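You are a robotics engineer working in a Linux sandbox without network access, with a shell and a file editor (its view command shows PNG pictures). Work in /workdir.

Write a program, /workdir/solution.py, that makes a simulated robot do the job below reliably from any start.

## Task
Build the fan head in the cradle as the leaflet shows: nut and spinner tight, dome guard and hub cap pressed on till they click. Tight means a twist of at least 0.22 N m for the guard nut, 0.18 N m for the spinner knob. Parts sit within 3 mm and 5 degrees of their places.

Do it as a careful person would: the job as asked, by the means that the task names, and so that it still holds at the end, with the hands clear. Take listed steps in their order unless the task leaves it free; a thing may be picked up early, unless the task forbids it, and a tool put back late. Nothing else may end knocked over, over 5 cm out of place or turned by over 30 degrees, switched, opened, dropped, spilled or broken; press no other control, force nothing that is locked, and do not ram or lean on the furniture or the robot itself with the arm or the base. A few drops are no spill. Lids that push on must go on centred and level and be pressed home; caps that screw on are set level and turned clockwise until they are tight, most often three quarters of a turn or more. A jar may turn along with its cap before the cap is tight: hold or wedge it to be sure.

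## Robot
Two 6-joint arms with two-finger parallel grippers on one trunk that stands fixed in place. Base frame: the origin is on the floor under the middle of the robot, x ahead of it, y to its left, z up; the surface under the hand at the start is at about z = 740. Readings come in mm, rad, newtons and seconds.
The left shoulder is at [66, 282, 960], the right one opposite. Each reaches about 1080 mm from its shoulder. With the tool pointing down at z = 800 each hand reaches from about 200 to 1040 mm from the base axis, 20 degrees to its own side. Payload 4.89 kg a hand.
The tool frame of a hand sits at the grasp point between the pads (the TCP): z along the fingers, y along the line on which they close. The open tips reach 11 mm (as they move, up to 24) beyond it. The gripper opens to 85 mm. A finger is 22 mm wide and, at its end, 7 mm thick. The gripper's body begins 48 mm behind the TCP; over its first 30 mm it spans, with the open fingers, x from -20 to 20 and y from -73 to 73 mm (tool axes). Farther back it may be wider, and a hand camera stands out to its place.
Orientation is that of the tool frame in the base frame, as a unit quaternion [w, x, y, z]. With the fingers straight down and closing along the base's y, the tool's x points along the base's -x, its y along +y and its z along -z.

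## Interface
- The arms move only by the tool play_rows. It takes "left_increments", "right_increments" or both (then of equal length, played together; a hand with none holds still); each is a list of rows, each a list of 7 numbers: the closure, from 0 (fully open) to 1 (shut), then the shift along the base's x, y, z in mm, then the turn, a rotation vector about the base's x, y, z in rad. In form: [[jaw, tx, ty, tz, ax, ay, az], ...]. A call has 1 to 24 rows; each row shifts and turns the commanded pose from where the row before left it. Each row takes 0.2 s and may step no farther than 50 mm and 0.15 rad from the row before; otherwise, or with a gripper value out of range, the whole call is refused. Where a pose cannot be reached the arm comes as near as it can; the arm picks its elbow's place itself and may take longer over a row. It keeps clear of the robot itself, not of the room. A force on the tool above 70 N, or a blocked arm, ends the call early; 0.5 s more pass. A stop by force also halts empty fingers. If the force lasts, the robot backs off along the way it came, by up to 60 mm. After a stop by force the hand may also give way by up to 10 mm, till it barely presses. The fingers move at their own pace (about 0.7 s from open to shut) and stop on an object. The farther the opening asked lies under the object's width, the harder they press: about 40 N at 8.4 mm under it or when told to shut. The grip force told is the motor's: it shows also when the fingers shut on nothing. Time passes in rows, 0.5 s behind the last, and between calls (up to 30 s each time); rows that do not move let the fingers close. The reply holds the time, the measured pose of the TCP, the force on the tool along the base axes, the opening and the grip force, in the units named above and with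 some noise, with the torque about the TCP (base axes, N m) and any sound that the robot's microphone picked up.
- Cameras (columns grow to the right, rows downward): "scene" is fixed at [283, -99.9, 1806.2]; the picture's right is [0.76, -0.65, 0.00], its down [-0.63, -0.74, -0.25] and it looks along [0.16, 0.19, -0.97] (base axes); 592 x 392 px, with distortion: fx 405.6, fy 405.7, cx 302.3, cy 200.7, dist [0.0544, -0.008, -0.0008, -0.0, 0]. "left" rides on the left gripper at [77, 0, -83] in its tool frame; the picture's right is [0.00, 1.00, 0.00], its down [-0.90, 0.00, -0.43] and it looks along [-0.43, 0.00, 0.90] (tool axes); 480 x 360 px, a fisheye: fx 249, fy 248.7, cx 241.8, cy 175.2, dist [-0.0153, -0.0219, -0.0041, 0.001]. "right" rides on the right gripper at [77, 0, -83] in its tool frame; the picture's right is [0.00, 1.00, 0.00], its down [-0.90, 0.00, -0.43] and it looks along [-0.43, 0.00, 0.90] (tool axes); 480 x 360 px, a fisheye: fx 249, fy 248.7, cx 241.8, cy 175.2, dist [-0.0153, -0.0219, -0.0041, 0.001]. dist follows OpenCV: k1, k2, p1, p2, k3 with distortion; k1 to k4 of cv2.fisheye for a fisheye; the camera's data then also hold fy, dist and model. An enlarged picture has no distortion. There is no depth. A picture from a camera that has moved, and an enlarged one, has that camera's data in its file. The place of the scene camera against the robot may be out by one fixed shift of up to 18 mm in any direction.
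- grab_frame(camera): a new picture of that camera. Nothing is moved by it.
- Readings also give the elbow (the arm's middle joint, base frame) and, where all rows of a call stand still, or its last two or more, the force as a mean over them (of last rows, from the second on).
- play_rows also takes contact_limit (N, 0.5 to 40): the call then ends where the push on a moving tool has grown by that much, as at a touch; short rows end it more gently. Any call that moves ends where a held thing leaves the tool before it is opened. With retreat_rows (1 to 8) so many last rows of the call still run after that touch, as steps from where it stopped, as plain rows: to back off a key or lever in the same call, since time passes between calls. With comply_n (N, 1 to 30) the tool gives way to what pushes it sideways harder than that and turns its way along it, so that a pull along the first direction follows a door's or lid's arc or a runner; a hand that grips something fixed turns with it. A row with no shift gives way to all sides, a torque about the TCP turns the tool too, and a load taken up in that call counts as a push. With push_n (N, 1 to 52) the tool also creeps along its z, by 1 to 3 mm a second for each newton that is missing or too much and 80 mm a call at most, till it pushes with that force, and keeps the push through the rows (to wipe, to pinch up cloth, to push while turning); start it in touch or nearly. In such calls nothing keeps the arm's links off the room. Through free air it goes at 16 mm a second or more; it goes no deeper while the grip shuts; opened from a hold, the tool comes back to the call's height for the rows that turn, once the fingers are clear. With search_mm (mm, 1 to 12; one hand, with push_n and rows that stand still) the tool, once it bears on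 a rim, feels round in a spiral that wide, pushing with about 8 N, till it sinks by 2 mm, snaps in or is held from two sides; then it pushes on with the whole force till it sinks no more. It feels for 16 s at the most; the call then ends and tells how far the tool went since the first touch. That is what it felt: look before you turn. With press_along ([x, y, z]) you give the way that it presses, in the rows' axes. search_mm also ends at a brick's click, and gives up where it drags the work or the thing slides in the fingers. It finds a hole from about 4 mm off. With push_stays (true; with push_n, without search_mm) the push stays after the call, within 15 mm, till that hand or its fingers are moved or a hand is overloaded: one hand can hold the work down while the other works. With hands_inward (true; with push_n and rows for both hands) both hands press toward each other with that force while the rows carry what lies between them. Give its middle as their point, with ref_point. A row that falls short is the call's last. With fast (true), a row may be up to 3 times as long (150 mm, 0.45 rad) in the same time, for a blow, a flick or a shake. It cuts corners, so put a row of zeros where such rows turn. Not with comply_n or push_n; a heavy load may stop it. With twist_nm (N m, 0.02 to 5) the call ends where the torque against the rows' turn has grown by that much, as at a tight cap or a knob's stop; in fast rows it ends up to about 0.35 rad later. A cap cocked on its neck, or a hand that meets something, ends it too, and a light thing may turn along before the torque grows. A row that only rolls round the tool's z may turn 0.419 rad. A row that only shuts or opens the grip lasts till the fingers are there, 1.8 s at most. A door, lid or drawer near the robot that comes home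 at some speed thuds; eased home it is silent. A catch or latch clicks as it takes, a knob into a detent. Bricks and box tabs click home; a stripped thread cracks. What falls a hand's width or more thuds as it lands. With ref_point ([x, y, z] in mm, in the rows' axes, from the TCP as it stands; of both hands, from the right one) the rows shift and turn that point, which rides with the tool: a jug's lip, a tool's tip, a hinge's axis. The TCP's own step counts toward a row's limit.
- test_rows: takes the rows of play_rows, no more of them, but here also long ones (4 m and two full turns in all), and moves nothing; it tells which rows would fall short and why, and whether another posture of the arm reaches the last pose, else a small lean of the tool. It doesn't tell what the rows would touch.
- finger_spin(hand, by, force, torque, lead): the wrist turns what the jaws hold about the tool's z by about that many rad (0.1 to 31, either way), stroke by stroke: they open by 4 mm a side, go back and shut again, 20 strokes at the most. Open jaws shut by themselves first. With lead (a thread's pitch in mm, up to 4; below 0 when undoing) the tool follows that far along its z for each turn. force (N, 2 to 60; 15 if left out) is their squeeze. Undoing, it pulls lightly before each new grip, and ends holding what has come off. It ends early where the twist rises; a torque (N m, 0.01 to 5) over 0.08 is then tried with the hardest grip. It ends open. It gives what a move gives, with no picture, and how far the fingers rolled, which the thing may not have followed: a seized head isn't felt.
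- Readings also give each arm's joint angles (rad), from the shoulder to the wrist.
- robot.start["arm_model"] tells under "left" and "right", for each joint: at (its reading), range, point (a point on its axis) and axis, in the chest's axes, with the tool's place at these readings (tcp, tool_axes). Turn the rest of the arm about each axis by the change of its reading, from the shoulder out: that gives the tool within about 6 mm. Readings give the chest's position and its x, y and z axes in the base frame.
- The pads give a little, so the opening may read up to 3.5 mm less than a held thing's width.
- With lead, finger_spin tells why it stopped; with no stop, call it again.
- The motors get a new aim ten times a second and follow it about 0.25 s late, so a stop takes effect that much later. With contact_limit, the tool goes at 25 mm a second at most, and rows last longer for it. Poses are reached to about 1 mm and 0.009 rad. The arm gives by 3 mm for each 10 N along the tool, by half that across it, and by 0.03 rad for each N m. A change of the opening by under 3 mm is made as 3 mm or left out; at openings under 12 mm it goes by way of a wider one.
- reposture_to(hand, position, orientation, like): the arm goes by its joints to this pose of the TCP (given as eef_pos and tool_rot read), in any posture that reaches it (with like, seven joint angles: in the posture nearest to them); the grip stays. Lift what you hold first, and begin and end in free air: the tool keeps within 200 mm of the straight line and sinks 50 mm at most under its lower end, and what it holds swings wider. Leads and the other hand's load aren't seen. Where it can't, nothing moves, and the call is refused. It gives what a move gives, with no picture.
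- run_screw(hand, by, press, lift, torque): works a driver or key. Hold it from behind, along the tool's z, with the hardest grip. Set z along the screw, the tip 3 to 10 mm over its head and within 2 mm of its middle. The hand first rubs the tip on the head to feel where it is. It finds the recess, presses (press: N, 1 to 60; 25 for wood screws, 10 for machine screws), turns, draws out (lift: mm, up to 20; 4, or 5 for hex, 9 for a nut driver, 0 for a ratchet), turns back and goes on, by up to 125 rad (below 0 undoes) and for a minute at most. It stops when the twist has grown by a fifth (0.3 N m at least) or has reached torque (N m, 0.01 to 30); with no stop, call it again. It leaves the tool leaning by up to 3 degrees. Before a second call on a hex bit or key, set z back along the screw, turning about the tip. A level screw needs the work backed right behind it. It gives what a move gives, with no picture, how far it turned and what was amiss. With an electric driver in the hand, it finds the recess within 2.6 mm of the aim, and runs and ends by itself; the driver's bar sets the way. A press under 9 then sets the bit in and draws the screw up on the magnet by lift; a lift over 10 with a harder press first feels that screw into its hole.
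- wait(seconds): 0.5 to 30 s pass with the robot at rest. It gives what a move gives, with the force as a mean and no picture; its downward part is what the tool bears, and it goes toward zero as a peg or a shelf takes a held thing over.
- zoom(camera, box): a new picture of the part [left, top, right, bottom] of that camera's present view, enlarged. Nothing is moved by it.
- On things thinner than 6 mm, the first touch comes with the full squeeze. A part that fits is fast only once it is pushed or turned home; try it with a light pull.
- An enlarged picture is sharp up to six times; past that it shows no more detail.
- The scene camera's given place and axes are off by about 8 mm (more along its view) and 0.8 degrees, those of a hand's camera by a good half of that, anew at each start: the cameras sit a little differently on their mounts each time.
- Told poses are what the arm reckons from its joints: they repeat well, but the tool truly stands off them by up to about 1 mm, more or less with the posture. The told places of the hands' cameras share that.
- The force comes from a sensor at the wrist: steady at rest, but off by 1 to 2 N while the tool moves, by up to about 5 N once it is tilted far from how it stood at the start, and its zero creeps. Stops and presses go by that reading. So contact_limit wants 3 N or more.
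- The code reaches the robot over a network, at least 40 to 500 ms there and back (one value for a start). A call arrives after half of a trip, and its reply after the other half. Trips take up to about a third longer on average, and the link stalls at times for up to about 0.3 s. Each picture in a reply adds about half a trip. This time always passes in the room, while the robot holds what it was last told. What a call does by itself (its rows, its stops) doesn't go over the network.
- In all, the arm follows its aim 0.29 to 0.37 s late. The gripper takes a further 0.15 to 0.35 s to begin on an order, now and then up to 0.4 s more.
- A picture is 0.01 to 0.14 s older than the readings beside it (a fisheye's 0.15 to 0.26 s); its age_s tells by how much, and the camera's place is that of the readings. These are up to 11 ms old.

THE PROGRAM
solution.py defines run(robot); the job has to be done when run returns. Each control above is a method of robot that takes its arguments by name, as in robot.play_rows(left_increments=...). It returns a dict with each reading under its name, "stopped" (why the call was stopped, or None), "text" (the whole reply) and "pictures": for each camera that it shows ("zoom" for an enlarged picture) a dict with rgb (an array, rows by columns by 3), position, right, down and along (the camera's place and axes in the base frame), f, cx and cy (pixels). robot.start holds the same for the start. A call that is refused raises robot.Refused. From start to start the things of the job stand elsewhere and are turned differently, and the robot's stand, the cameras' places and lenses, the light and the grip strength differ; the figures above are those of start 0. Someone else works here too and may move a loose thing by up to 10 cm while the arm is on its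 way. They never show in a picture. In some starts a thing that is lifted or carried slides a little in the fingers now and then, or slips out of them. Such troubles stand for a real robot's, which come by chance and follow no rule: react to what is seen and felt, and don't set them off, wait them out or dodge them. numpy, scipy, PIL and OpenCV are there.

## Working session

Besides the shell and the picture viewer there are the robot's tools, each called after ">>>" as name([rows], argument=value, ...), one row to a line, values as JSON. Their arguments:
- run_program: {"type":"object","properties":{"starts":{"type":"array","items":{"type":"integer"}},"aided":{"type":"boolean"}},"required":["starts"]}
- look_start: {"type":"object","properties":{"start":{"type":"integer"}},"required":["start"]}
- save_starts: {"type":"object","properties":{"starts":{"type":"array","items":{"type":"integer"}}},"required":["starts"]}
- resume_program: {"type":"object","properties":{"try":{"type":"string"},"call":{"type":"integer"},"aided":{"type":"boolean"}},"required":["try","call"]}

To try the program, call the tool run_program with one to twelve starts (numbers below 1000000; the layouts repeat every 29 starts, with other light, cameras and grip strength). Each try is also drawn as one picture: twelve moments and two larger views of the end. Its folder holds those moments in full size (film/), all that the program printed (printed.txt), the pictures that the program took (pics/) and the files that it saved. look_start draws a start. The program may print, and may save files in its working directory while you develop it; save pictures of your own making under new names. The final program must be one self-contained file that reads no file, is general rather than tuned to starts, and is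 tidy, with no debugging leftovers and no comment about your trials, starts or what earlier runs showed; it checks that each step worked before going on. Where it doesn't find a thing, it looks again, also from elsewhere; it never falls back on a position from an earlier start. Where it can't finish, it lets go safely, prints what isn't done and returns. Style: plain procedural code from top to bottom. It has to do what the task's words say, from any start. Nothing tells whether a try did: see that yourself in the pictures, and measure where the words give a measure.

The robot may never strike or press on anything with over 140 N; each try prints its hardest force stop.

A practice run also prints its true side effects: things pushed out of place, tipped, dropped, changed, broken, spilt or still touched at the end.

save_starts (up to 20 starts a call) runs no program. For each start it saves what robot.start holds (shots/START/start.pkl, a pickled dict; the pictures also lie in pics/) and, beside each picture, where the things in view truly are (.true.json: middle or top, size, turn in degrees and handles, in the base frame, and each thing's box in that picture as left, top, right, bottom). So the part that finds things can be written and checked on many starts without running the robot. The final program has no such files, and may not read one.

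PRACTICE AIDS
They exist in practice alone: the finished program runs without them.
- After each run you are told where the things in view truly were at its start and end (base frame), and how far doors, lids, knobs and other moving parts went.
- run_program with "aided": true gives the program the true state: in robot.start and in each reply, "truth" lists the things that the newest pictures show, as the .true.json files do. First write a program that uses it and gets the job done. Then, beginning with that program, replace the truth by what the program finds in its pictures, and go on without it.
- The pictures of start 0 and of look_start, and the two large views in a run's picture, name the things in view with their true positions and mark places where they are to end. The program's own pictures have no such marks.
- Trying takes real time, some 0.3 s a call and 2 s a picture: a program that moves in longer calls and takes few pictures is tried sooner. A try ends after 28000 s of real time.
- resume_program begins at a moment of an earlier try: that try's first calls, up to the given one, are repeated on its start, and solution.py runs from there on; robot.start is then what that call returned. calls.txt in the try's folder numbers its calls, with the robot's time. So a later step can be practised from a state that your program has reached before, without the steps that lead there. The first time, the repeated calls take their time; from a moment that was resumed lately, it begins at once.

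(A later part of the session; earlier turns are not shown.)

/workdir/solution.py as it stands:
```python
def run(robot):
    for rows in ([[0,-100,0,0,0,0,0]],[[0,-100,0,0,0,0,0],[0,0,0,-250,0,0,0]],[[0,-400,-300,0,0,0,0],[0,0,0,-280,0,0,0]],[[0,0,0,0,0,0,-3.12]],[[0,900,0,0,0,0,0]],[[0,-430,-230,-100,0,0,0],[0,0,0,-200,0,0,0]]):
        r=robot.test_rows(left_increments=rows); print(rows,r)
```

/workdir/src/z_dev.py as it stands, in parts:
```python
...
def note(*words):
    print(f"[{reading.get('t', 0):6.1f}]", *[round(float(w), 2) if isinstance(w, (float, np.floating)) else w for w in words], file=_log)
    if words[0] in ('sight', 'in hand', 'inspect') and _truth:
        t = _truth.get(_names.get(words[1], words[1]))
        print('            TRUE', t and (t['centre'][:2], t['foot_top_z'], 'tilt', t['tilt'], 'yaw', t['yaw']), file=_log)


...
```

```bash
cd /workdir; ls; ls src dev runs; cat build.sh; grep -o "'text': '[^']*'" runs/023_start0/printed.txt | head; head -c 2500 runs/023_start0/printed.txt
```

```text
build.sh
dev
pics
runs
shots
solution.py
src
start0
dev:
e1.py
e10.py
e11.py
e12.py
e13.py
e14.py
e15.py
e2.py
e3.py
e4.py
e5.py
e6.py
e7.py
e8.py
e9.py
g1.py
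g2.py
g3.py
geo.py
layouts.py
lib0.py
m1.png
m2.png
mont.py
ortho_scene.py
par.pkl
pick2.py
t1.py
t2.py
t3.py
truths.py

runs:
003_start0
004_start0
005_start0
006_start0
007_start0
008_start0
009_start0
010_start0
011_start0
012_start0
013_start0
014_start0
015_start0
016_start0
017_start0
018_start0
019_start0
020_start0
021_start0
022_start29
022_start30
022_start31
022_start32
022_start33
022_start34
022_start35
022_start36
022_start37
022_start38
022_start39
022_start40
023_start0

src:
a_vision.py
b_robot.py
c_job.py
z_dev.py
#!/bin/bash
cd /workdir
if [ "$1" = final ]; then cat src/a_vision.py src/b_robot.py src/c_job.py | grep -v '#DEV$' > solution.py
else cat src/a_vision.py src/b_robot.py src/c_job.py src/z_dev.py $2 > solution.py; fi
python3 -m py_compile solution.py && wc -l solution.py
'text': 'every row is in reach'
'text': 'every row is in reach'
'text': 'every row is in reach'
'text': 'left hand would fall short: row 1 (row 1: joint 6 at its end (1 is at the shoulder); short by 1.0 mm and 0.105 rad; another posture of the arm reaches the last pose)'
'text': 'left hand would fall short: row 1 (row 1: joint 3 at its end (1 is at the shoulder); short by 615.0 mm and 0.0 rad; no clear posture reaches the last pose from here)'
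'text': 'every row is in reach'
[[0, -100, 0, 0, 0, 0, 0]] {'stopped': None, 'text': 'every row is in reach', 'every row is in reach': '', 'truth': [{'name': 'fan motor', 'centre': [297.0, 148.0, 797.0], 'size': [50.0, 50.0, 114.0], 'yaw': 149.0, 'tilt': 0, 'foot_top_z': [740.0, 854.0]}, {'name': 'bowl guard', 'centre': [477.0, 260.0, 759.0], 'size': [167.0, 167.0, 39.0], 'yaw': -166.0, 'tilt': 0, 'foot_top_z': [740.0, 779.0]}, {'name': 'fan impeller', 'centre': [311.0, -207.0, 754.0], 'size': [132.0, 132.0, 28.0], 'yaw': -37.0, 'tilt': 0, 'foot_top_z': [740.0, 768.0]}, {'name': 'guard nut', 'centre': [308.0, 288.0, 746.0], 'size': [40.0, 40.0, 13.0], 'yaw': -143.0, 'tilt': 0, 'foot_top_z': [740.0, 753.0]}, {'name': 'spinner knob', 'centre': [509.0, 89.0, 748.0], 'size': [27.0, 25.0, 16.0], 'yaw': 122.0, 'tilt': 0, 'foot_top_z': [740.0, 756.0]}, {'name': 'dome guard', 'centre': [551.0, -219.0, 769.0], 'size': [169.0, 169.0, 58.0], 'yaw': -57.0, 'tilt': 0, 'foot_top_z': [740.0, 797.0]}, {'name': 'hub cap', 'centre': [365.0, 62.0, 746.0], 'size': [36.0, 36.0, 12.0], 'yaw': 141.0, 'tilt': 0, 'foot_top_z': [740.0, 752.0]}, {'name': 'leaflet', 'centre': [808.0, 19.0, 873.0], 'size': [420.0, 193.0, 265.0], 'yaw': -91.0, 'tilt': 0, 'foot_top_z': [740.0, 1005.0]}, {'name': 'blue plug', 'centre': [485.0, 471.0, 747.0], 'size': [14.0, 14.0, 48.0], 'yaw': -90.0, 'tilt': 90, 'foot_top_z': [740.0, 754.0]}, {'name': 'green plug', 'centre': [430.0, 471.0, 747.0], 'size': [14.0, 14.0, 48.0], 'yaw': -90.0, 'tilt': 90, 'foot_top_z': [740.0, 754.0]}, {'name': 'red plug', 'centre': [375.0, 459.0, 747.0], 'size': [14.0, 14.0, 48.0], 'yaw': -90.0, 'tilt': 90, 'foot_top_z': [740.0, 754.0]}], 'pictures': {}}
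[[0, -100, 0, 0, 0, 0, 0], [0, 0, 0, -250, 0, 0, 0]] {'stopped': None, 'text': 'every row is in reach', 'every row is in reach': '', 'truth': [{'name': 'fan motor', 'centre': [297.0, 148.0, 797.0], 'size': [50.0, 50.0, 114.0], 'yaw': 149.0, 'tilt': 0, 'foot_top_z': [740.0, 854.0]}, {'name': 'bowl guard', 'centre': [477.0, 260.0, 759.0], 'size': [167.0, 167.0, 39.0], 'yaw': -166.0, 'tilt': 0, 'foot_top_z': [740.0, 779.0]}, {'name': 'fan impeller', 'centre': [311.0, -207.0, 754.0], 'size': [132.0, 132.0, 28.0], 'yaw': -37.0, 'tilt': 0, 'foot_top_z': [740.0, 768.0]}, {'name': 'guard nut', 'centre': [308.0, 288.0, 746.0], 'size': [40.0, 40.0, 13.0], 'yaw': -143.0, 'tilt': 0, 'foot_top_z': [740.0, 753.0]}, {'name': 'spinner knob', 'centre': [509.0, 89.0, 748.0], 'size': [27.0, 25.0, 16.0], 'yaw': 122.0, 'tilt': 
```

```bash
cd /workdir; cat src/a_vision.py
```

```text
"""Builds the fan head in its cradle, in the leaflet's order.

The hand cameras find the cradle and the parts by their outlines; the cradle also serves to
calibrate each camera. Every part is measured in the hand, lowered by touch, screwed or pressed
home where it has to be, and checked in a picture. Lengths are in mm, angles in rad.
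"""
import cv2
import numpy as np
from scipy.spatial.transform import Rotation

TABLE = 740.0
UP = np.array([0.0, 0.0, 1.0])


# ---------------------------------------------------------------- outlines of the parts

def rot(vector):
    return Rotation.from_rotvec(vector).as_matrix()


def about_z(angle):
    return rot([0, 0, angle])


def elements(base, out, near, far):
    """Edge elements in a part's frame (z from its foot), four vectors each: where the edge shows
    when its wall faces the camera, where it shows when the wall faces away, the level direction
    out of the part, and the wall's normal. near and far are (distance along out, height)."""
    base, out = np.broadcast_arrays(np.array(base, float), np.array(out, float))
    (a, low), (b, high) = near, far or near
    return np.stack([base + a * out + low * UP, base + b * out + high * UP, out, (high - low) * out + (a - b) * UP], axis=1)


def ring(count, near, far=None, hole=False):
    angle = (np.arange(count) + 0.5) * 2 * np.pi / count
    out = np.stack([np.cos(angle), np.sin(angle), 0 * angle], axis=1)
    if hole:
        return elements([0, 0, 0], -out, (-near[0], near[1]), far and (-far[0], far[1]))
    return elements([0, 0, 0], out, near, far)


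def side(count, half, near, far=None, hole=False):
    base = np.outer(np.linspace(-half, half, count), [0, 1, 0])
    if hole:
        return elements(base, [-1, 0, 0], (-near[0], near[1]), far and (-far[0], far[1]))
    return elements(base, [1, 0, 0], near, far)


def fourfold(*pieces):
    return np.vstack([piece @ about_z(k * np.pi / 2).T for k in range(4) for piece in pieces])


def blade():
    edge = ring(20, (24, -1), (24, 1))[np.r_[0:7, 13:20]]
    edge[:, :2] += [41, 0, 10] + 0.32 * edge[:, :2, 1:2] * UP
    return edge


# Per thing: the picture channel in which it stands out, whether its yaw shows, and its outline.
LOOKS = {
    'cradle': ('dark', True, fourfold(side(10, 16, (33.8, 8), (33.8, 30)), side(10, 16, (25.5, 8), (27.7, 30), hole=True))),
    'motor': ('light', True, fourfold(side(12, 18, (25, 54)))),
    'bowl guard': ('light', False, np.vstack([ring(40, (26.6, 2.5)), ring(24, (10.3, 2.5), hole=True),
                                              ring(36, (81, 39)), ring(36, (78, 39), hole=True)])),
    'guard nut': ('dark', False, np.vstack([ring(60, (19.8, 0), (19.6, 12)), ring(20, (10.2, 0), (10.2, 12.5), hole=True)])),
    'impeller': ('blue', True, fourfold(blade())),
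    'spinner knob': ('red', False, ring(48, (13, 0), (13, 12))),
    'dome guard': ('light', False, np.vstack([ring(40, (21, 50)), ring(30, (51.5, 39)), ring(30, (48.5, 39), hole=True),
                                              ring(30, (84.7, 10)), ring(30, (81.7, 10), hole=True)])),
    'hub cap': ('blue', False, ring(60, (18, 0), (18, 10))),
}
ON_TABLE = {'motor': 'bright', 'guard nut': 'grey'}


# ---------------------------------------------------------------- finding outlines in pictures

def prepare(shot, mount):
    """A picture with its camera's pose corrected by mount, and the channels made from it."""
    u, _, vt = np.linalg.svd(np.array([shot['right'], shot['down'], shot['along']], float).T)
    rgb = cv2.GaussianBlur(np.asarray(shot['rgb'], np.float32), (0, 0), 0.8)
    r, g, b = (c - np.median(c) for c in np.log(rgb + 12).transpose(2, 0, 1))
    light, tint = (r + g + b) / 3, b - (r + g) / 2
    gaudy = cv2.dilate(np.uint8((light > 0.33) | (abs(tint) > 0.25) | (abs(r - g) > 0.15)), np.ones((5, 5)))
    pic = {'eye': np.array(shot['position'], float), 'axes': u @ vt, 'f': float(shot['f']),
           'centre': np.array([shot['cx'], shot['cy']], float), 'rgb': rgb,
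           'light': light / 0.1, 'dark': -light / 0.1, 'bright': np.maximum(light, 0) / 0.2,
           'grey': np.where(gaudy, np.float32('nan'), (2 * tint - light) / 0.12),
           'red': (r - g) / 0.3, 'blue': (b - r) / 0.3}
    return remount(pic, mount)


def remount(pic, change):
    return dict(pic, eye=pic['eye'] + pic['axes'] @ change[:3], axes=pic['axes'] @ rot(change[3:]))


def project(pic, points):
    seen = (points - pic['eye']) @ pic['axes']
    return seen[..., :2] / seen[..., 2:] * pic['f'] + pic['centre']


def sample(image, columns, rows):
    return cv2.remap(image, np.float32(columns), np.float32(rows), cv2.INTER_LINEAR, borderValue=(np.nan,) * 3)


def finger_reach(opening):
    """How far the finger tips stand beyond the TCP at an opening."""
    return np.sqrt(57.15 ** 2 - (opening / 2 - 5.5) ** 2) - 32.9


def in_view(pic, points):
    """Which points lie in the picture and not behind the fingers."""
    pixels = project(pic, points)
    clear = ((pixels > 3) & (pixels < np.array(pic['rgb'].shape[1::-1]) - 4)).all(axis=1)
    tcp, axes, opening = pic['tool']
    eye, points = (pic['eye'] - tcp) @ axes, (points - tcp) @ axes
    for x in (11, 0, -11):
        _, y, z = (eye + (points - eye) * ((x - eye[0]) / np.minimum(points[:, :1] - eye[0], -1e-6))).T
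        back, beside = finger_reach(opening) + 1 - z, abs(y) - opening / 2
        clear &= ~((points[:, 0] < x + 2) & (back > 0) & (beside > -1) & (beside < 14 + 0.75 * back))
    return clear


def match(pic, channel, outline, places, turn, gap):
    """For each of the places, the share of the outline that the picture shows there."""
    near, far, out, wall = np.float32(outline @ turn.T @ pic['axes']).transpose(1, 0, 2)
    scores = []
    for block in np.array_split(np.float32((places - pic['eye']) @ pic['axes']), len(places) // 500 + 1):
        facing = block @ wall.T + (far * wall).sum(axis=1) < 0
        seen = [block[:, k, None] + np.where(facing, near[:, k], far[:, k]) for k in range(3)]
        sides = []
        for step in (-gap * out, gap * out):
            scale = pic['f'] / (seen[2] + step[:, 2])
            sides.append(sample(pic[channel], *((seen[k] + step[:, k]) * scale + float(pic['centre'][k]) for k in range(2))))
        scores.append(np.nan_to_num(np.tanh(sides[0] - sides[1])).mean(axis=1))
    return np.concatenate(scores)


def grid(reach, step, axes=((1, 0, 0), (0, 1, 0))):
    ticks = np.arange(-reach, reach + step / 2, step)
    return np.stack(np.meshgrid(ticks, ticks), axis=-1).reshape(-1, 2) @ np.array(axes, float)


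def best_near(pic, name, place, yaw):
    """The best (score, place, yaw) of a standing thing within a few mm and degrees of a guess."""
    channel, has_yaw, outline = LOOKS[name]
    places = place + grid(4, 0.8)
    tries = [(match(pic, ON_TABLE.get(name, channel), outline, places, about_z(a), 1.6), a)
             for a in yaw + np.radians(np.arange(-8, 9, 2) if has_yaw else [0])]
    scores, yaw = max(tries, key=lambda t: t[0].max())
    return scores.max(), places[scores.argmax()], yaw


def candidates(pic, name, places, count=3):
    """The likeliest of the places for a standing thing, as (score, place, yaw), best first."""
    channel, has_yaw, outline = LOOKS[name]
    places = places[in_view(pic, places)]
    if len(places) == 0:
        return []
    yaws = np.radians(np.arange(0, 90, 10) if has_yaw else [0])
    scores = np.array([match(pic, ON_TABLE.get(name, channel), outline, places, about_z(yaw), 2.5) for yaw in yaws])
    found = []
    for _ in range(count):
        k, i = np.unravel_index(scores.argmax(), scores.shape)
        scores[:, np.linalg.norm(places - places[i], axis=1) < 12] = -1
        found.append(best_near(pic, name, places[i], yaws[k]))
    return sorted(found, key=lambda f: -f[0])


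def trace(pic, name, place, turn, window):
    """The picture's edges within a window across the outline: the outline's points, the edges'
    pixels, their normals scaled to mm, and how many points were in view."""
    channel, _, outline = LOOKS[name]
    near, far, out, wall = outline.transpose(1, 0, 2)
    facing = (((pic['eye'] - place) @ turn - far) * wall).sum(axis=1) > 0
    own = np.where(facing[:, None], near, far)
    points = place + own @ turn.T
    pixels = project(pic, points)
    along = project(pic, points + 0.1 * np.cross(UP, out) @ turn.T) - pixels
    along /= np.linalg.norm(along, axis=1, keepdims=True)
    across = along[:, ::-1] * [1, -1]
    across *= np.sign(((project(pic, points + 0.1 * out @ turn.T) - pixels) * across).sum(axis=1, keepdims=True))
    scale = pic['f'] / np.linalg.norm(place - pic['eye'])
    half = int(max(5, 2 * window * scale))
    ticks = np.arange(-half - 2, half + 3) / 2
    lines = [(pixels + k * along)[:, None] + across[:, None] * ticks[:, None] for k in (-1.5, 0, 1.5)]
    colour, level = (sum(sample(pic[c], at[..., 0], at[..., 1]) for at in lines) / 3 for c in ('rgb', channel))
    slope = np.nan_to_num(np.linalg.norm(colour[:, 2:] - colour[:, :-2], axis=2))
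    left, middle, right = slope[:, :-2], slope[:, 1:-1], slope[:, 2:]
    peak = (middle >= left) & (middle > right) & (middle > 1.5) & (level[:, 4:] < level[:, :-4])
    merit = peak * np.sqrt(middle) * np.exp(-0.5 * (ticks[2:-2] / (0.35 * half)) ** 2)
    best = np.arange(len(own)), merit.argmax(axis=1)
    bend = np.minimum(left[best] - 2 * middle[best] + right[best], -1e-6)
    offset = ticks[2:-2][best[1]] + 0.25 * (left[best] - right[best]) / bend
    visible = in_view(pic, points)
    good = peak[best] & visible
    return own[good], (pixels + across * offset[:, None])[good], across[good] / scale, visible.sum()


def refine(pics, name, place, turn, slack, basis=np.eye(3), windows=(2.5, 1.5, 0.8)):
    """Fits a thing's pose to the edges in the pictures. slack holds how far the guess may be off:
    shifts along and turns about the basis' axes and, if given, six errors of the camera's mount.
    Returns the place, the turn, the share of the outline that fits and the mount's errors."""
    slack = np.pad(np.array(slack, float), (0, 12 - len(slack)))

    def unpack(x):
        x = x * slack
        return place + basis @ x[:3], rot(basis @ x[3:6]) @ turn, [remount(pic, x[6:]) for pic in pics]

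    def misfit(x):
        at, turned, views = unpack(x)
        return np.concatenate([((project(view, at + own @ turned.T) - pixels) * normals).sum(axis=1)
                               for view, (own, pixels, normals, _) in zip(views, traces)])

    x = np.zeros(12)
    for window in windows:
        at, turned, views = unpack(x)
        traces = [trace(view, name, at, turned, window) for view in views]
        for _ in range(5):
            errors = misfit(x)
            slopes = np.stack([(misfit(x + 1e-3 * e) - errors) / 1e-3 for e in np.eye(12)], axis=1)
            weighted = slopes.T / (1 + (errors / (0.3 * window)) ** 2) / 0.5 ** 2
            x = x - np.linalg.solve(weighted @ slopes + np.eye(12), weighted @ errors + x)
    share = (abs(misfit(x)) < 0.6).sum() / max(20, sum(t[3] for t in traces))
    return *unpack(x)[:2], share, x[6:] * slack[6:]
```

```bash
cd /workdir; cat src/b_robot.py; cat src/z_dev.py
```

```text
# ---------------------------------------------------------------- moving and looking

DOWN = np.diag([-1.0, 1.0, -1.0])
CAMERA = np.array([77.0, 0.0, -83.0])
CAMERA_AXES = np.array([[0, 1, 0], [-0.903, 0, -0.429], [-0.429, 0, 0.903]]).T
PARK = {'left': (400, 480, 1090), 'right': (400, -480, 1090)}

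# The state of the run. A pose is (x, y, z, lean about x, lean about y, yaw) of a tool pointing down.
robot = None
reading = {}
aim, jaw, mount, axis, places = {}, {}, {}, {}, {}


def orientation(pose):
    return rot([pose[3], pose[4], 0]) @ about_z(pose[5]) @ DOWN


def pose_of(position, axes, near_yaw):
    lean = np.cross(axes[:, 2], UP)
    lean *= 1 / np.sinc(np.arccos(np.clip(-axes[2, 2], -1, 1)) / np.pi)
    level = rot(-lean) @ axes @ DOWN
    yaw = np.arctan2(level[1, 0], level[0, 0])
    return np.array([*position, *lean[:2], near_yaw + (yaw - near_yaw + np.pi) % (2 * np.pi) - np.pi])


def upright(x, y, z, yaw=0.0):
    return np.array([x, y, z, 0, 0, yaw], float)


def measured(hand):
    w, x, y, z = reading[hand + '_tool_rot']
    joints = reading[hand + '_joint angles']
    return pose_of(reading[hand + '_eef_pos'], Rotation.from_quat([x, y, z, w]).as_matrix(), joints[0] - joints[-1])


def width(hand):
    return reading[hand + '_grip_width']


def call(control, **arguments):
    reading.clear()
    reading.update(getattr(robot, control)(**arguments))
    log(control, arguments)  #DEV


def closure(opening):
    return float(np.clip(1 - opening / 85, 0, 1))


def rows_along(hand, poses):
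    return [[jaw[hand], *map(float, b[:3] - a[:3]),
             *map(float, Rotation.from_matrix(orientation(b) @ orientation(a).T).as_rotvec())]
            for a, b in zip(poses, poses[1:])]


def move(hand, pose, step=40.0, **options):
    """Takes the tool to a pose in a straight line; tells whether it got there."""
    start = aim[hand]
    change = pose - start
    count = int(max(np.linalg.norm(change[:3]) / step, np.linalg.norm(change[3:]) / 0.13)) + 1
    rows = rows_along(hand, list(np.linspace(start, pose, count + 1)) + [pose] * (0 if options else 2))
    for first in range(0, len(rows), 24):
        call('play_rows', **{hand + '_increments': rows[first:first + 24]}, **options)
        if reading['stopped']:
            break
    error = measured(hand) - pose
    arrived = not reading['stopped'] and np.linalg.norm(error[:3]) < 3 and np.linalg.norm(error[3:]) < 0.03
    aim[hand] = pose + (0.3 if arrived else 1) * error
    return arrived


def rise(hand, z):
    move(hand, np.array([*aim[hand][:2], max(z, aim[hand][2]), *aim[hand][3:]]))


def lower(hand, pose):
    """Goes down slowly; stops at a light touch and then tells False."""
    return move(hand, pose, step=2.5, contact_limit=4)


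def grip(hand, opening):
    jaw[hand] = closure(opening)
    call('play_rows', **{hand + '_increments': [[jaw[hand], 0, 0, 0, 0, 0, 0]]})


def push(hand, force, rows=6):
    call('play_rows', **{hand + '_increments': [[jaw[hand], 0, 0, 0, 0, 0, 0]] * rows}, push_n=force)
    aim[hand] = measured(hand)


def reachable(hand, *poses):
    reply = robot.test_rows(**{hand + '_increments': rows_along(hand, [aim[hand], *poses])})
    note('test', reply['text'][:300], [k for k in reply])  #DEV
    return 'short' not in reply['text']


def travel(hand, pose):
    """Takes the empty hand to a pose, over everything on the table, with the other arm out of the way."""
    for other in PARK:
        if other != hand and np.linalg.norm(aim[other][:3] - PARK[other]) > 10:
            rise(other, PARK[other][2])
            move(other, upright(*PARK[other]))
    height = max(pose[2], TABLE + 200)
    rise(hand, height)
    move(hand, np.array([*pose[:2], max(height, min(aim[hand][2], height + 100)), *pose[3:]]))
    return move(hand, pose)


def look(hand, point=None, radius=0):
    """An enlarged picture of what lies within a radius of a point, or of all in front of the fingers."""
    lens = robot.start['pictures'][hand]
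    rows, columns = lens['rgb'].shape[:2]
    pose = measured(hand)
    centre, half = np.array([lens['cx'], 120.0]), 120.0
    if point is not None:
        ray = ((point - pose[:3]) @ orientation(pose) - CAMERA) @ CAMERA_AXES
        across = np.hypot(*ray[:2]) + 1e-9
        centre = [lens['cx'], lens['cy']] + ray[:2] / across * np.arctan2(across, ray[2]) * lens['f']
        half = np.clip(np.arctan(radius / np.linalg.norm(ray)) * lens['f'], 45, 170)
    centre = np.clip(centre, half, [columns - half, rows - half])
    box = [int(v) for v in (*(centre - half), *(centre + half))]
    shot = robot.zoom(camera=hand, box=box)['pictures']['zoom']
    pic = dict(prepare(shot, mount[hand]), tool=(pose[:3], orientation(pose), width(hand)))
    keep(hand, shot, pic)  #DEV
    return pic


# ---- development only
import pickle, time
np.set_printoptions(precision=2, suppress=True, linewidth=200)
_log = open('log.txt', 'w', buffering=1)
_n = [0]
_names = {'motor': 'fan motor', 'impeller': 'fan impeller'}
_truth = {}


def note(*words):
    print(f"[{reading.get('t', 0):6.1f}]", *[round(float(w), 2) if isinstance(w, (float, np.floating)) else w for w in words], file=_log)
    if words[0] in ('sight', 'in hand', 'inspect') and _truth:
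        t = _truth.get(_names.get(words[1], words[1]))
        print('            TRUE', t and (t['centre'][:2], t['foot_top_z'], 'tilt', t['tilt'], 'yaw', t['yaw']), file=_log)


def log(control, arguments):
    known = ('t:', 'left_', 'right_', 'chest', 'left joints', 'right joints', 'fingers rolled', 'strokes', 'stopped: the twist')
    extra = [l[:200] for l in reading['text'].split('\n') if l and not l.startswith(known) and 'changed by as much' not in l]
    if extra:
        note('   !', control, extra)


def keep(hand, shot, pic):
    import sys
    f = sys._getframe(2)
    _n[0] += 1
    name = f.f_locals.get('name', '')
    pickle.dump(dict(shot, hand=hand, tool=pic['tool'], mount=mount[hand], name=name, t=reading['t'], truth=dict(_truth),
                     axis=axis.get(hand), state={k: f.f_locals[k] for k in ('offset', 'turn', 'place', 'before', 'height') if k in f.f_locals}),
                open(f"p{_n[0]:03d}_{f.f_code.co_name}_{name.split(' ')[0]}.pkl", 'wb'))


_run = run


def run(the_robot):
    zoom = the_robot.zoom

    class Proxy:
        def __getattr__(self, k):
            return getattr(the_robot, k)

        def zoom(self, **k):
            r = zoom(**k)
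            _truth.clear()
            _truth.update({t['name']: t for t in r.get('truth') or []})
            return r
    _run(Proxy())
    note('END', done, time.process_time())
```

```bash
cd /workdir; cat src/c_job.py
```

```text
# ---------------------------------------------------------------- finding the cradle and the parts

# Per part, in the leaflet's order: its radius and height; the width at which the fingers hold it,
# their opening before, and the height of their tips on it; the height of its foot over the table
# where it first rests in the fan head, and when it is home; the least score of a true match.
PARTS = {name: dict(zip(('radius', 'height', 'width', 'opening', 'tips', 'rests', 'home', 'score'), values)) for name, values in {
    'motor': (33, 114, 19.6, 44, 58, 8, 8, 0.75),
    'bowl guard': (84, 39, 3.6, 28, 31, 63, 63, 0.55),
    'guard nut': (21, 13, 39.6, 56, 2, 74, 66, 0.62),
    'impeller': (66, 28, 33.0, 46, 19, 82, 82, 0.52),
    'spinner knob': (14, 16, 25.7, 42, 2, 116, 110, 0.75),
    'dome guard': (85, 58, 43.0, 58, 42, 94, 93, 0.5),
    'hub cap': (18, 12, 35.5, 52, 2, 145, 144, 0.78),
}.items()}
THREADS = {'guard nut': (1.3, 0.42), 'spinner knob': (1.0, 0.34)}  # pitch, and the twist to tighten to
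SNAPS = ('dome guard', 'hub cap')
BOWL_RIM = 79.6
done = []


def on_table(xy):
    return np.array([xy[0], xy[1], TABLE])


def apart(a, b):
    return np.linalg.norm((np.asarray(a) - b)[..., :2], axis=-1)


def yaw_of(turn):
    return np.arctan2(turn[1, 0], turn[0, 0])


def find_cradle():
    for hand, x, y in (('right', 480, 0), ('left', 480, 230), ('right', 620, -50), ('left', 620, 230), ('right', 420, -230)):
        travel(hand, upright(x, y, TABLE + 360))
        for score, place, yaw in candidates(look(hand), 'cradle', on_table((x, y)) + grid(330, 3), 1):
            if score > 0.8:
                return place, yaw
    raise RuntimeError('the cradle was not found')


def calibrate(hand, place, yaw):
    """Works out the camera's mount and the cradle's pose for this hand from several views of the cradle."""
    pics = []
    for dx, dy, height, heading in ((0, 0, 150, 1.5), (0, 0, 150, -1.5), (0, 50, 240, -0.7), (-70, -40, 200, 0), (50, 0, 145, 0), (0, 0, 145, 0)):
        pose = upright(*(place + [dx, dy, height]), heading)
        move(hand, pose) if pics else travel(hand, pose)
        pics.append(look(hand, place + 20 * UP, 70))
        score, seen, yaw = candidates(pics[-1], 'cradle', place + grid(24, 2), 1)[0]
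        pics[-1]['seen'] = (score, seen)
    pics = [pic for pic in pics if pic['seen'][0] > 0.7]
    if len(pics) < 4:
        raise RuntimeError('the cradle could not be measured')
    place, turn = np.mean([pic['seen'][1] for pic in pics], axis=0), about_z(yaw)
    place, turn, share, mount[hand] = refine_mount(pics, place, turn)
    note('calibrated', hand, place, np.degrees(yaw_of(turn)), share, mount[hand] * [1, 1, 1, 1e3, 1e3, 1e3])  #DEV
    if share < 0.5:
        raise RuntimeError('the cradle could not be measured')
    axis[hand] = place
    places['cradle'] = place, yaw_of(turn)


def refine_mount(pics, place, turn):
    """Fits the mount first to where each picture shows the cradle, then to the cradle's edges."""
    rows, misses = [], []
    for pic in pics:
        seen = pic['seen'][1] + 25 * UP
        ray = (seen - pic['eye']) / (seen - pic['eye'])[2]
        rows.append(np.hstack([np.eye(2), -(np.eye(3) - np.outer(ray, UP))[:2] @ pic['axes']]))
        misses.append((seen - place)[:2])
    x = np.linalg.lstsq(np.vstack(rows + [np.diag([0, 0, 0.2, 0.2, 0.2])]), np.concatenate(misses + [np.zeros(5)]), rcond=None)[0]
    shift = np.array([*x[2:], 0, 0, 0])
    place, turn, share, rest = refine([remount(pic, shift) for pic in pics], 'cradle', place + [*x[:2], 0], turn,
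                                      [5, 5, 0, 0, 0, 0.05, 3, 3, 3, 0.005, 0.005, 0.005])
    return place, turn, share, shift + rest


def taken(name):
    """The discs of table that the cradle and the other loose parts cover, as (place, radius)."""
    return [(places[other][0], PARTS[other]['radius'] if other in PARTS else 41) for other in places if other != name]


def open_places(name, around, reach):
    points = on_table(around) + grid(reach, 3)
    for place, radius in taken(name):
        points = points[apart(points, place) > 0.8 * radius + 0.3 * PARTS[name]['radius']]
    return points


def survey_views(hand, offsets, yaw=0.0):
    pics = []
    for offset in offsets:
        x, y = places['cradle'][0][:2] + offset
        pose = upright(max(x, 330), y, TABLE + 360, yaw)
        move(hand, pose) if pics else travel(hand, pose)
        pics.append(look(hand))
    return pics


def identify(pics, names):
    """Notes the places of those parts that show well in all the pictures that have them in view."""
    for name in sorted(names, key=lambda n: -PARTS[n]['radius']):
        places.pop(name, None)
        rated = []
        for pic in pics:
            for _, place, yaw in candidates(pic, name, open_places(name, pic['tool'][0], 330)):
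                outline = place + LOOKS[name][2][:, 1] @ about_z(yaw).T
                scores = [best_near(view, name, place, yaw)[0] for view in pics if in_view(view, outline).mean() > 0.9]
                if scores:
                    rated.append(((max(scores) + np.mean(scores)) / 2, place, yaw))
        rated.sort(key=lambda r: -r[0])
        if rated and rated[0][0] > PARTS[name]['score']:
            places[name] = rated[0][1:]
        note('identify', name, rated[0], [round(r[0], 2) for r in rated if apart(r[1], rated[0][1]) > 15][:1])  #DEV


def survey(names):
    """Looks over the table for parts, and again from other stations for those still missing."""
    for right, left, yaw in ((((100, -170), (-120, -170), (-120, 90)), ((100, 90), (100, 350), (-120, 350)), 0.0),
                             (((0, -300), (-180, -300), (-180, -30), (40, -30)), ((150, 220), (0, 480), (-150, 480), (-150, 220)), 0.6)):
        identify(survey_views('right', right, -yaw) + survey_views('left', left, yaw), names)
        names = [name for name in names if name not in places]
        if not names:
            return
    raise RuntimeError('not found: ' + ', '.join(names))


def sight(hand, name, reach):
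    """Measures a loose part near its noted place; gives how far it lies from there, or None if it doesn't show."""
    part, before = PARTS[name], places[name][0]
    pic = look(hand, before + min(part['height'], 50) / 2 * UP, part['radius'] + reach + 12)
    for score, place, yaw in candidates(pic, name, open_places(name, before, reach))[:1]:
        place, turn, share, _ = refine([pic], name, place, about_z(yaw), [2, 2, 0, 0, 0, 0.05 * LOOKS[name][1]])
        note('sight', name, round(score, 2), place, round(np.degrees(yaw_of(turn)), 1), round(share, 2))  #DEV
        if score > part['score'] - 0.1 * (apart(place, before) < 5):
            places[name] = place, yaw_of(turn)
            return apart(place, before)
    return None


# ---------------------------------------------------------------- picking up and putting down

def obstacles(name, built):
    """Upright cylinders (place, radius, top) that stand for all but the named part."""
    centre, yaw = places['cradle']
    things = [(centre, 39, 31)] + [(centre + about_z(yaw) @ [x, y, 0], 20, 8) for x in (-30, 0, 30) for y in (-30, 0, 30)]
    things += [(centre, radius, top) for part, radius, top in (('motor', 33, 63), ('motor', 10, 122), ('bowl guard', 85, 102),
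                                                               ('dome guard', 70, 125), ('dome guard', 50, 151)) if part in built]
    return things + [(places[other][0], PARTS[other]['radius'], PARTS[other]['height']) for other in PARTS if other in places and other != name]


def clearance(pose, opening, things):
    """The least room between the open hand at a pose and the things."""
    tip, gap = finger_reach(opening), opening / 2
    shape = [(x, s * y, z) for s in (-1, 1) for half, y, z in ((11, gap, tip), (11, gap + 8, tip), (11, gap + 14, tip - 12), (14, gap + 26, tip - 28),
                                                               (20, gap + 36, -35), (20, 73, -48), (20, 36, -48), (20, 0, -48), (40, 25, -80))
             for x in (-half, 0, half)] + [(x, y, -62) for x in (55, 80, 105) for y in (-22, 0, 22)]
    points = pose[:3] + np.array(shape) @ orientation(pose).T
    return min(np.maximum(apart(points, place) - radius, points[:, 2] - TABLE - top).min() for place, radius, top in things)


def grasps(name, place, built):
    """The poses in which a hand could take a part, as (room, pose), the handiest first."""
    part, things = PARTS[name], obstacles(name, built)
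    options = []
    for yaw in np.radians(np.arange(-170, 171, 10)):
        for offset in (BOWL_RIM, -BOWL_RIM) if name == 'bowl guard' else (0,):
            pose = upright(*(place + about_z(yaw) @ [0, offset, part['tips'] + finger_reach(part['width'])]), yaw)
            room = clearance(pose, part['opening'], things)
            options.append((min(room, 12) - 2 * abs(yaw) - 0.01 * apart(pose[:3], axis['left']), room, pose))
    return [option[1:] for option in sorted(options, key=lambda option: -option[0])]


def holding(hand, name):
    return abs(width(hand) - PARTS[name]['width']) < 3.5 and width(hand) > 1.2


def pick(name):
    """Takes a part from the table; gives the hand, and the part's place and turn in the tool's frame."""
    part, avoided = PARTS[name], []
    for _ in range(8):
        place = places[name][0]
        hand = 'left' if place[1] > 0 else 'right'
        jaw[hand] = closure(part['opening'] + 20)
        travel(hand, upright(max(place[0] - 15, 330), place[1], TABLE + 250))
        if sight(hand, name, 12) is None and sight(hand, name, 130) is None:
            survey([name])
            continue
        options = [pose for room, pose in grasps(name, places[name][0], done) if room > 2 and all(abs(pose[5] - yaw) > 0.5 for yaw in avoided)]
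        lift = np.array([0, 0, part['height'] - part['tips'] + 14, 0, 0, 0])
        pose = next((pose for pose in options if reachable(hand, upright(*pose[:2], TABLE + 200, pose[5]), pose)), None)
        if pose is None:
            raise RuntimeError(f'there is no room for the hand at the {name}')
        place = places[name][0]
        jaw[hand] = closure(part['opening'])
        travel(hand, pose + lift + [0, 0, 30, 0, 0, 0])
        moved = sight(hand, name, 12) if lower(hand, pose + lift) else None
        if moved is None or moved > 3:
            continue
        pose[:2] += (places[name][0] - place)[:2]
        move(hand, pose + lift)
        if not lower(hand, pose) and measured(hand)[2] > pose[2] + 2.5:
            avoided.append(pose[5])
            continue
        grip(hand, 0)
        if holding(hand, name):
            tool = measured(hand)
            place, yaw = places.pop(name)
            return hand, (place - tool[:3]) @ orientation(tool), orientation(tool).T @ about_z(yaw)
        grip(hand, part['opening'])
    raise RuntimeError(f'the {name} could not be picked up')


def in_hand(hand, name, offset, turn):
    """Measures anew where a held part sits in the tool's frame."""
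    part, (channel, _, outline) = PARTS[name], LOOKS[name]
    tool = measured(hand)
    axes = orientation(tool)
    place, turned = tool[:3] + axes @ offset, axes @ turn
    pic = look(hand, place + min(part['height'], 50) / 2 * UP, part['radius'] * 1.1 + 18)
    outline = outline[in_view(pic, place + outline[:, 1] @ turned.T)]
    shifts = grid(8, 0.5, axes.T[[0, 2]])
    scores = match(pic, channel, outline, place + shifts, turned, 0.8) - 0.01 * np.linalg.norm(shifts, axis=1)
    place, turned, share, _ = refine([pic], name, place + shifts[scores.argmax()], turned, [1, 1, 1, 0.02, 0.02, 0.03 * LOOKS[name][1]], axes)
    note('in hand', name, 'was', offset, 'shift', shifts[scores.argmax()] @ axes, round(scores.max(), 2), 'now', (place - tool[:3]) @ axes,  #DEV
         'tilt', np.degrees(turned[:2, 2]), 'yaw', np.degrees(yaw_of(turned)), round(share, 2), 'at', place)  #DEV
    return (place - tool[:3]) @ axes, axes.T @ turned


def pose_for(name, offset, turn, place, yaw):
    """The tool's pose, at about that yaw, that stands a held part upright at a place."""
    part_yaw = yaw_of(about_z(yaw) @ DOWN @ turn)
    if name == 'motor':
        part_yaw += (places['cradle'][1] - part_yaw + np.pi / 4) % (np.pi / 2) - np.pi / 4
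    axes = about_z(part_yaw) @ turn.T
    return pose_of(place - axes @ offset, axes, yaw)


def carry(hand, name, offset, turn, place, yaw):
    """Carries a held part to a place in the air, clear of all on the way; tells whether it is still held."""
    radius, centre = PARTS[name]['radius'], places['cradle'][0]
    tool = aim[hand]
    start = on_table(tool[:3] + orientation(tool) @ offset)
    room = max([r for at, r, top in obstacles(name, done) if apart(at, centre) < 1]) + radius + 10
    aside = on_table(centre + (start - centre) * max(1, room / apart(start, centre)))
    if apart(aside, start) > 1 and done:
        move(hand, tool + [0, 0, 14, 0, 0, 0])
        move(hand, tool + [*(aside - start)[:2], 14, 0, 0, 0])
    else:
        aside = start
    way = np.linspace(aside, place, 30)
    tops = [top for at, r, top in obstacles(name, done) if apart(way, at).min() < r + radius + (100 if top > 60 else 20)]
    height = max(place[2], TABLE + max(tops, default=0) + 15)
    move(hand, tool + [*(aside - start)[:2], height - TABLE, 0, 0, 0])
    if holding(hand, name):
        move(hand, pose_for(name, offset, turn, np.array([*place[:2], height]), yaw))
    if holding(hand, name) and height > place[2] + 1:
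        move(hand, pose_for(name, offset, turn, place, yaw))
    return holding(hand, name)


def free_spot(name):
    """A place among the parts where this one can be reached once the guards are on."""
    centre, radius = places['cradle'][0], PARTS[name]['radius']
    rims = [place[:2] + r * np.array([np.cos(a), np.sin(a)]) for place, r in taken(None) for a in np.arange(0, 6.28, 0.4)]
    hull = cv2.convexHull(np.float32(rims))
    spots = centre + grid(400, 10)
    spots = spots[apart(spots, centre) > 170]
    room = np.min([apart(spots, place) - r for place, r in taken(name)], axis=0) - radius
    inside = np.array([cv2.pointPolygonTest(hull, (float(x), float(y)), True) for x, y, _ in spots]) - radius
    merit = 10 * np.minimum(room, 35) + 20 * np.minimum(inside, 5) - apart(spots, places[name][0]) - 2 * np.maximum(320 - spots[:, 0], 0)
    return spots[merit.argmax()]


def set_down(hand, name, offset, turn, spot, yaw):
    """Stands a held part on the table."""
    places[name] = spot, 0.0
    if carry(hand, name, offset, turn, spot + 20 * UP, yaw):
        lower(hand, pose_for(name, offset, turn, spot - 3 * UP, yaw))
    grip(hand, PARTS[name]['opening'])
    rise(hand, TABLE + 200)


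def make_room():
    """Moves aside the parts that no hand could reach once the guards overhang the cradle."""
    names = list(PARTS)
    for name in names[2:]:
        if max(room for room, pose in grasps(name, places[name][0], names[:names.index(name)]) if abs(pose[5]) < 2) < 12:
            spot = free_spot(name)
            note('moving', name, 'from', places[name][0], 'to', spot)  #DEV
            hand, offset, turn = pick(name)
            options = [pose for room, pose in grasps(name, spot, done)]
            set_down(hand, name, offset, turn, spot, options[0][5])


# ---------------------------------------------------------------- building

def seat(hand, name, offset, turn):
    """Lowers a held part onto the fan head till it rests where it should; tells whether it does."""
    part = PARTS[name]
    clear = max([31] + [PARTS[other]['home'] + PARTS[other]['height'] for other in done]) + 6
    if not carry(hand, name, offset, turn, axis[hand] + (clear + 14) * UP, 0.0):
        return False
    hops = [(0, 0)] * 2 + [r * np.array([np.cos(a), np.sin(a)]) for r, n in ((1.8, 6), (3.6, 10)) for a in np.arange(n) * 2 * np.pi / n]
    for k, hop in enumerate(hops):
        target = axis[hand] + [*hop, 0]
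        if k % 6 < 2:
            offset, turn = in_hand(hand, name, offset, turn)
        move(hand, pose_for(name, offset, turn, target + clear * UP, 0.0))
        lower(hand, pose_for(name, offset, turn, target + (part['rests'] - 4) * UP, 0.0))
        if not holding(hand, name):
            return False
        tool = measured(hand)
        foot = (tool[:3] + orientation(tool) @ offset)[2] - TABLE
        note('seat', name, hop, 'foot', round(foot, 1), 'of', part['rests'], 'at', tool[:3] + orientation(tool) @ offset - axis[hand])  #DEV
        if foot < part['rests'] + 2.2:
            return True
        rise(hand, tool[2] + clear + 8 - foot)
    return False


def tighten(hand, name):
    """Screws a part down till the twist is reached."""
    part, (pitch, twist) = PARTS[name], THREADS[name]
    for _ in range(6):
        move(hand, upright(*axis[hand][:2], TABLE + part['home'] + 5 + finger_reach(part['width'])))
        call('finger_spin', hand=hand, by=4 * np.pi, force=15, torque=twist, lead=pitch)
        aim[hand], jaw[hand] = measured(hand), closure(width(hand))
        note('spin', reading['text'][reading['text'].find('fingers rolled'):].replace('\n', '; '), aim[hand])  #DEV
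        if 'torque asked for' in reading['text']:
            return True
    return False


def press(hand, name):
    """Presses a part with the finger tips on its top till it clicks."""
    top = TABLE + PARTS[name]['rests'] + (51 if name == 'dome guard' else 12) + finger_reach(18)
    rise(hand, top + 14)
    grip(hand, 18)
    move(hand, upright(*axis[hand][:2], top + 10))
    lower(hand, upright(*axis[hand][:2], top - 4))
    clicked = False
    for force in (20, 32, 44):
        push(hand, force)
        note('press', force, reading.get('heard'), aim[hand], reading[hand + '_ft_force'])  #DEV
        clicked = bool(reading.get('heard'))
        if clicked:
            break
    move(hand, aim[hand] + [0, 0, 40, 0, 0, 0])
    return clicked


def inspect(hand, name, height):
    """Checks in a picture that a part sits on the axis at that height, and takes the axis from it."""
    part = PARTS[name]
    top = max(PARTS[other]['home'] + PARTS[other]['height'] for other in done + [name])
    rise(hand, TABLE + top + 45)
    jaw[hand] = 0.0
    move(hand, upright(*axis[hand][:2], TABLE + top + 45))
    grip(hand, 85)
    place = axis[hand] + height * UP
    pic = look(hand, place + min(part['height'], 50) / 2 * UP, part['radius'] + 20)
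    score, seen, yaw = candidates(pic, name, place + grid(6, 2), 1)[0]
    seen, turn, share, _ = refine([pic], name, seen, about_z(yaw), [2, 2, 0, 0, 0, 0.05 * LOOKS[name][1]])
    free = refine([pic], name, seen, turn, [3, 3, 3, 0.03, 0.03, 0.05 * LOOKS[name][1]])  #DEV
    note('inspect', name, round(score, 2), seen - place, round(share, 2), 'free', free[0] - place, np.degrees(free[1][:2, 2]), round(free[2], 2))  #DEV
    if apart(seen, place) > 2.5 or share < 0.3:
        return False
    for other in axis:
        axis[other] = axis[other] + seen - place
    return True


def install(name):
    part = PARTS[name]
    for _ in range(3):
        before = places[name]
        hand, offset, turn = pick(name)
        if seat(hand, name, offset, turn):
            break
        if holding(hand, name):
            raise RuntimeError(f'the {name} would not go on')
        places[name] = before
        grip(hand, part['opening'])
    else:
        raise RuntimeError(f'the {name} slipped out of the fingers')
    grip(hand, part['width'] + 12)
    if name in THREADS and not tighten(hand, name):
        raise RuntimeError(f'the {name} did not get tight')
    if name in SNAPS and not press(hand, name):
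        raise RuntimeError(f'the {name} did not click')
    if not inspect(hand, name, part['home']):
        note('INSPECTION FAILED', name)  #DEV
    done.append(name)


def run(the_robot):
    global robot
    robot = the_robot
    reading.update(robot.start)
    for hand in PARK:
        aim[hand], jaw[hand], mount[hand] = measured(hand), 0.0, np.zeros(6)
    try:
        place, yaw = find_cradle()
        for hand in ('left', 'right'):
            calibrate(hand, place, yaw)
        survey(list(PARTS))
        make_room()
        for name in PARTS:
            install(name)
    except RuntimeError as trouble:
        print(f'Stopped: {trouble}. Not done: ' + ', '.join(name for name in PARTS if name not in done))
    for hand in PARK:
        rise(hand, TABLE + 250)
```

```bash
cd /workdir; python3 - <<'E'
p='src/b_robot.py'
s=open(p).read()
s=s.replace("""    note('test', reply['text'][:300], [k for k in reply])  #DEV
    return 'short' not in reply['text']""","""    note('test', reply['text'][:200])  #DEV
    return 'in reach' in reply['text'] and 'short' not in reply['text']""")
open(p,'w').write(s)
E
./build.sh
```

```text
819 solution.py
```

>>> run_program(starts=[0], aided=true)

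```text
start 0: the program ran to its end; ended at 305 s after 192 calls; force stops 0; side effects: none; picture: runs/024_start0/film.png
truly, at the start (base frame, mm): fan motor middle [297.0, 148.0, 797.0], turned 149.0 degrees; bowl guard middle [477.0, 260.0, 759.0], turned -166.0 degrees; fan impeller middle [311.0, -207.0, 754.0], turned -37.0 degrees; guard nut middle [308.0, 288.0, 746.0], turned -143.0 degrees; spinner knob middle [509.0, 89.0, 748.0], turned 122.0 degrees; dome guard middle [551.0, -219.0, 769.0], turned -57.0 degrees; hub cap middle [365.0, 62.0, 746.0], turned 141.0 degrees; leaflet middle [808.0, 19.0, 873.0], turned -91.0 degrees; blue plug middle [485.0, 471.0, 747.0], turned -90.0 degrees; green plug middle [430.0, 471.0, 747.0], turned -90.0 degrees; red plug middle [375.0, 459.0, 747.0], turned -90.0 degrees
truly, at the end (base frame, mm): fan motor middle [490.0, -30.0, 805.0], turned -179.0 degrees; bowl guard middle [477.0, 260.0, 759.0], turned -166.0 degrees; fan impeller middle [311.0, -207.0, 754.0], turned -37.0 degrees; guard nut middle [308.0, 288.0, 746.0], turned -143.0 degrees; spinner knob middle [553.0, 128.0, 748.0], turned 121.0 degrees; dome guard middle [551.0, -219.0, 769.0], turned -57.0 degrees; hub cap middle [365.0, 62.0, 746.0], turned 141.0 degrees; blue plug middle [485.0, 471.0, 747.0], turned -90.0 degrees; green plug middle [430.0, 471.0, 747.0], turned -90.0 degrees; red plug middle [375.0, 459.0, 747.0], turned -90.0 degrees; yellow plug middle [320.0, 459.0, 747.0], turned -90.0 degrees; leaflet middle [808.0, 19.0, 873.0], turned -91.0 degrees
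Stopped: the bowl guard could not be picked up. Not done: bowl guard, guard nut, impeller, spinner knob, dome guard, hub cap
```

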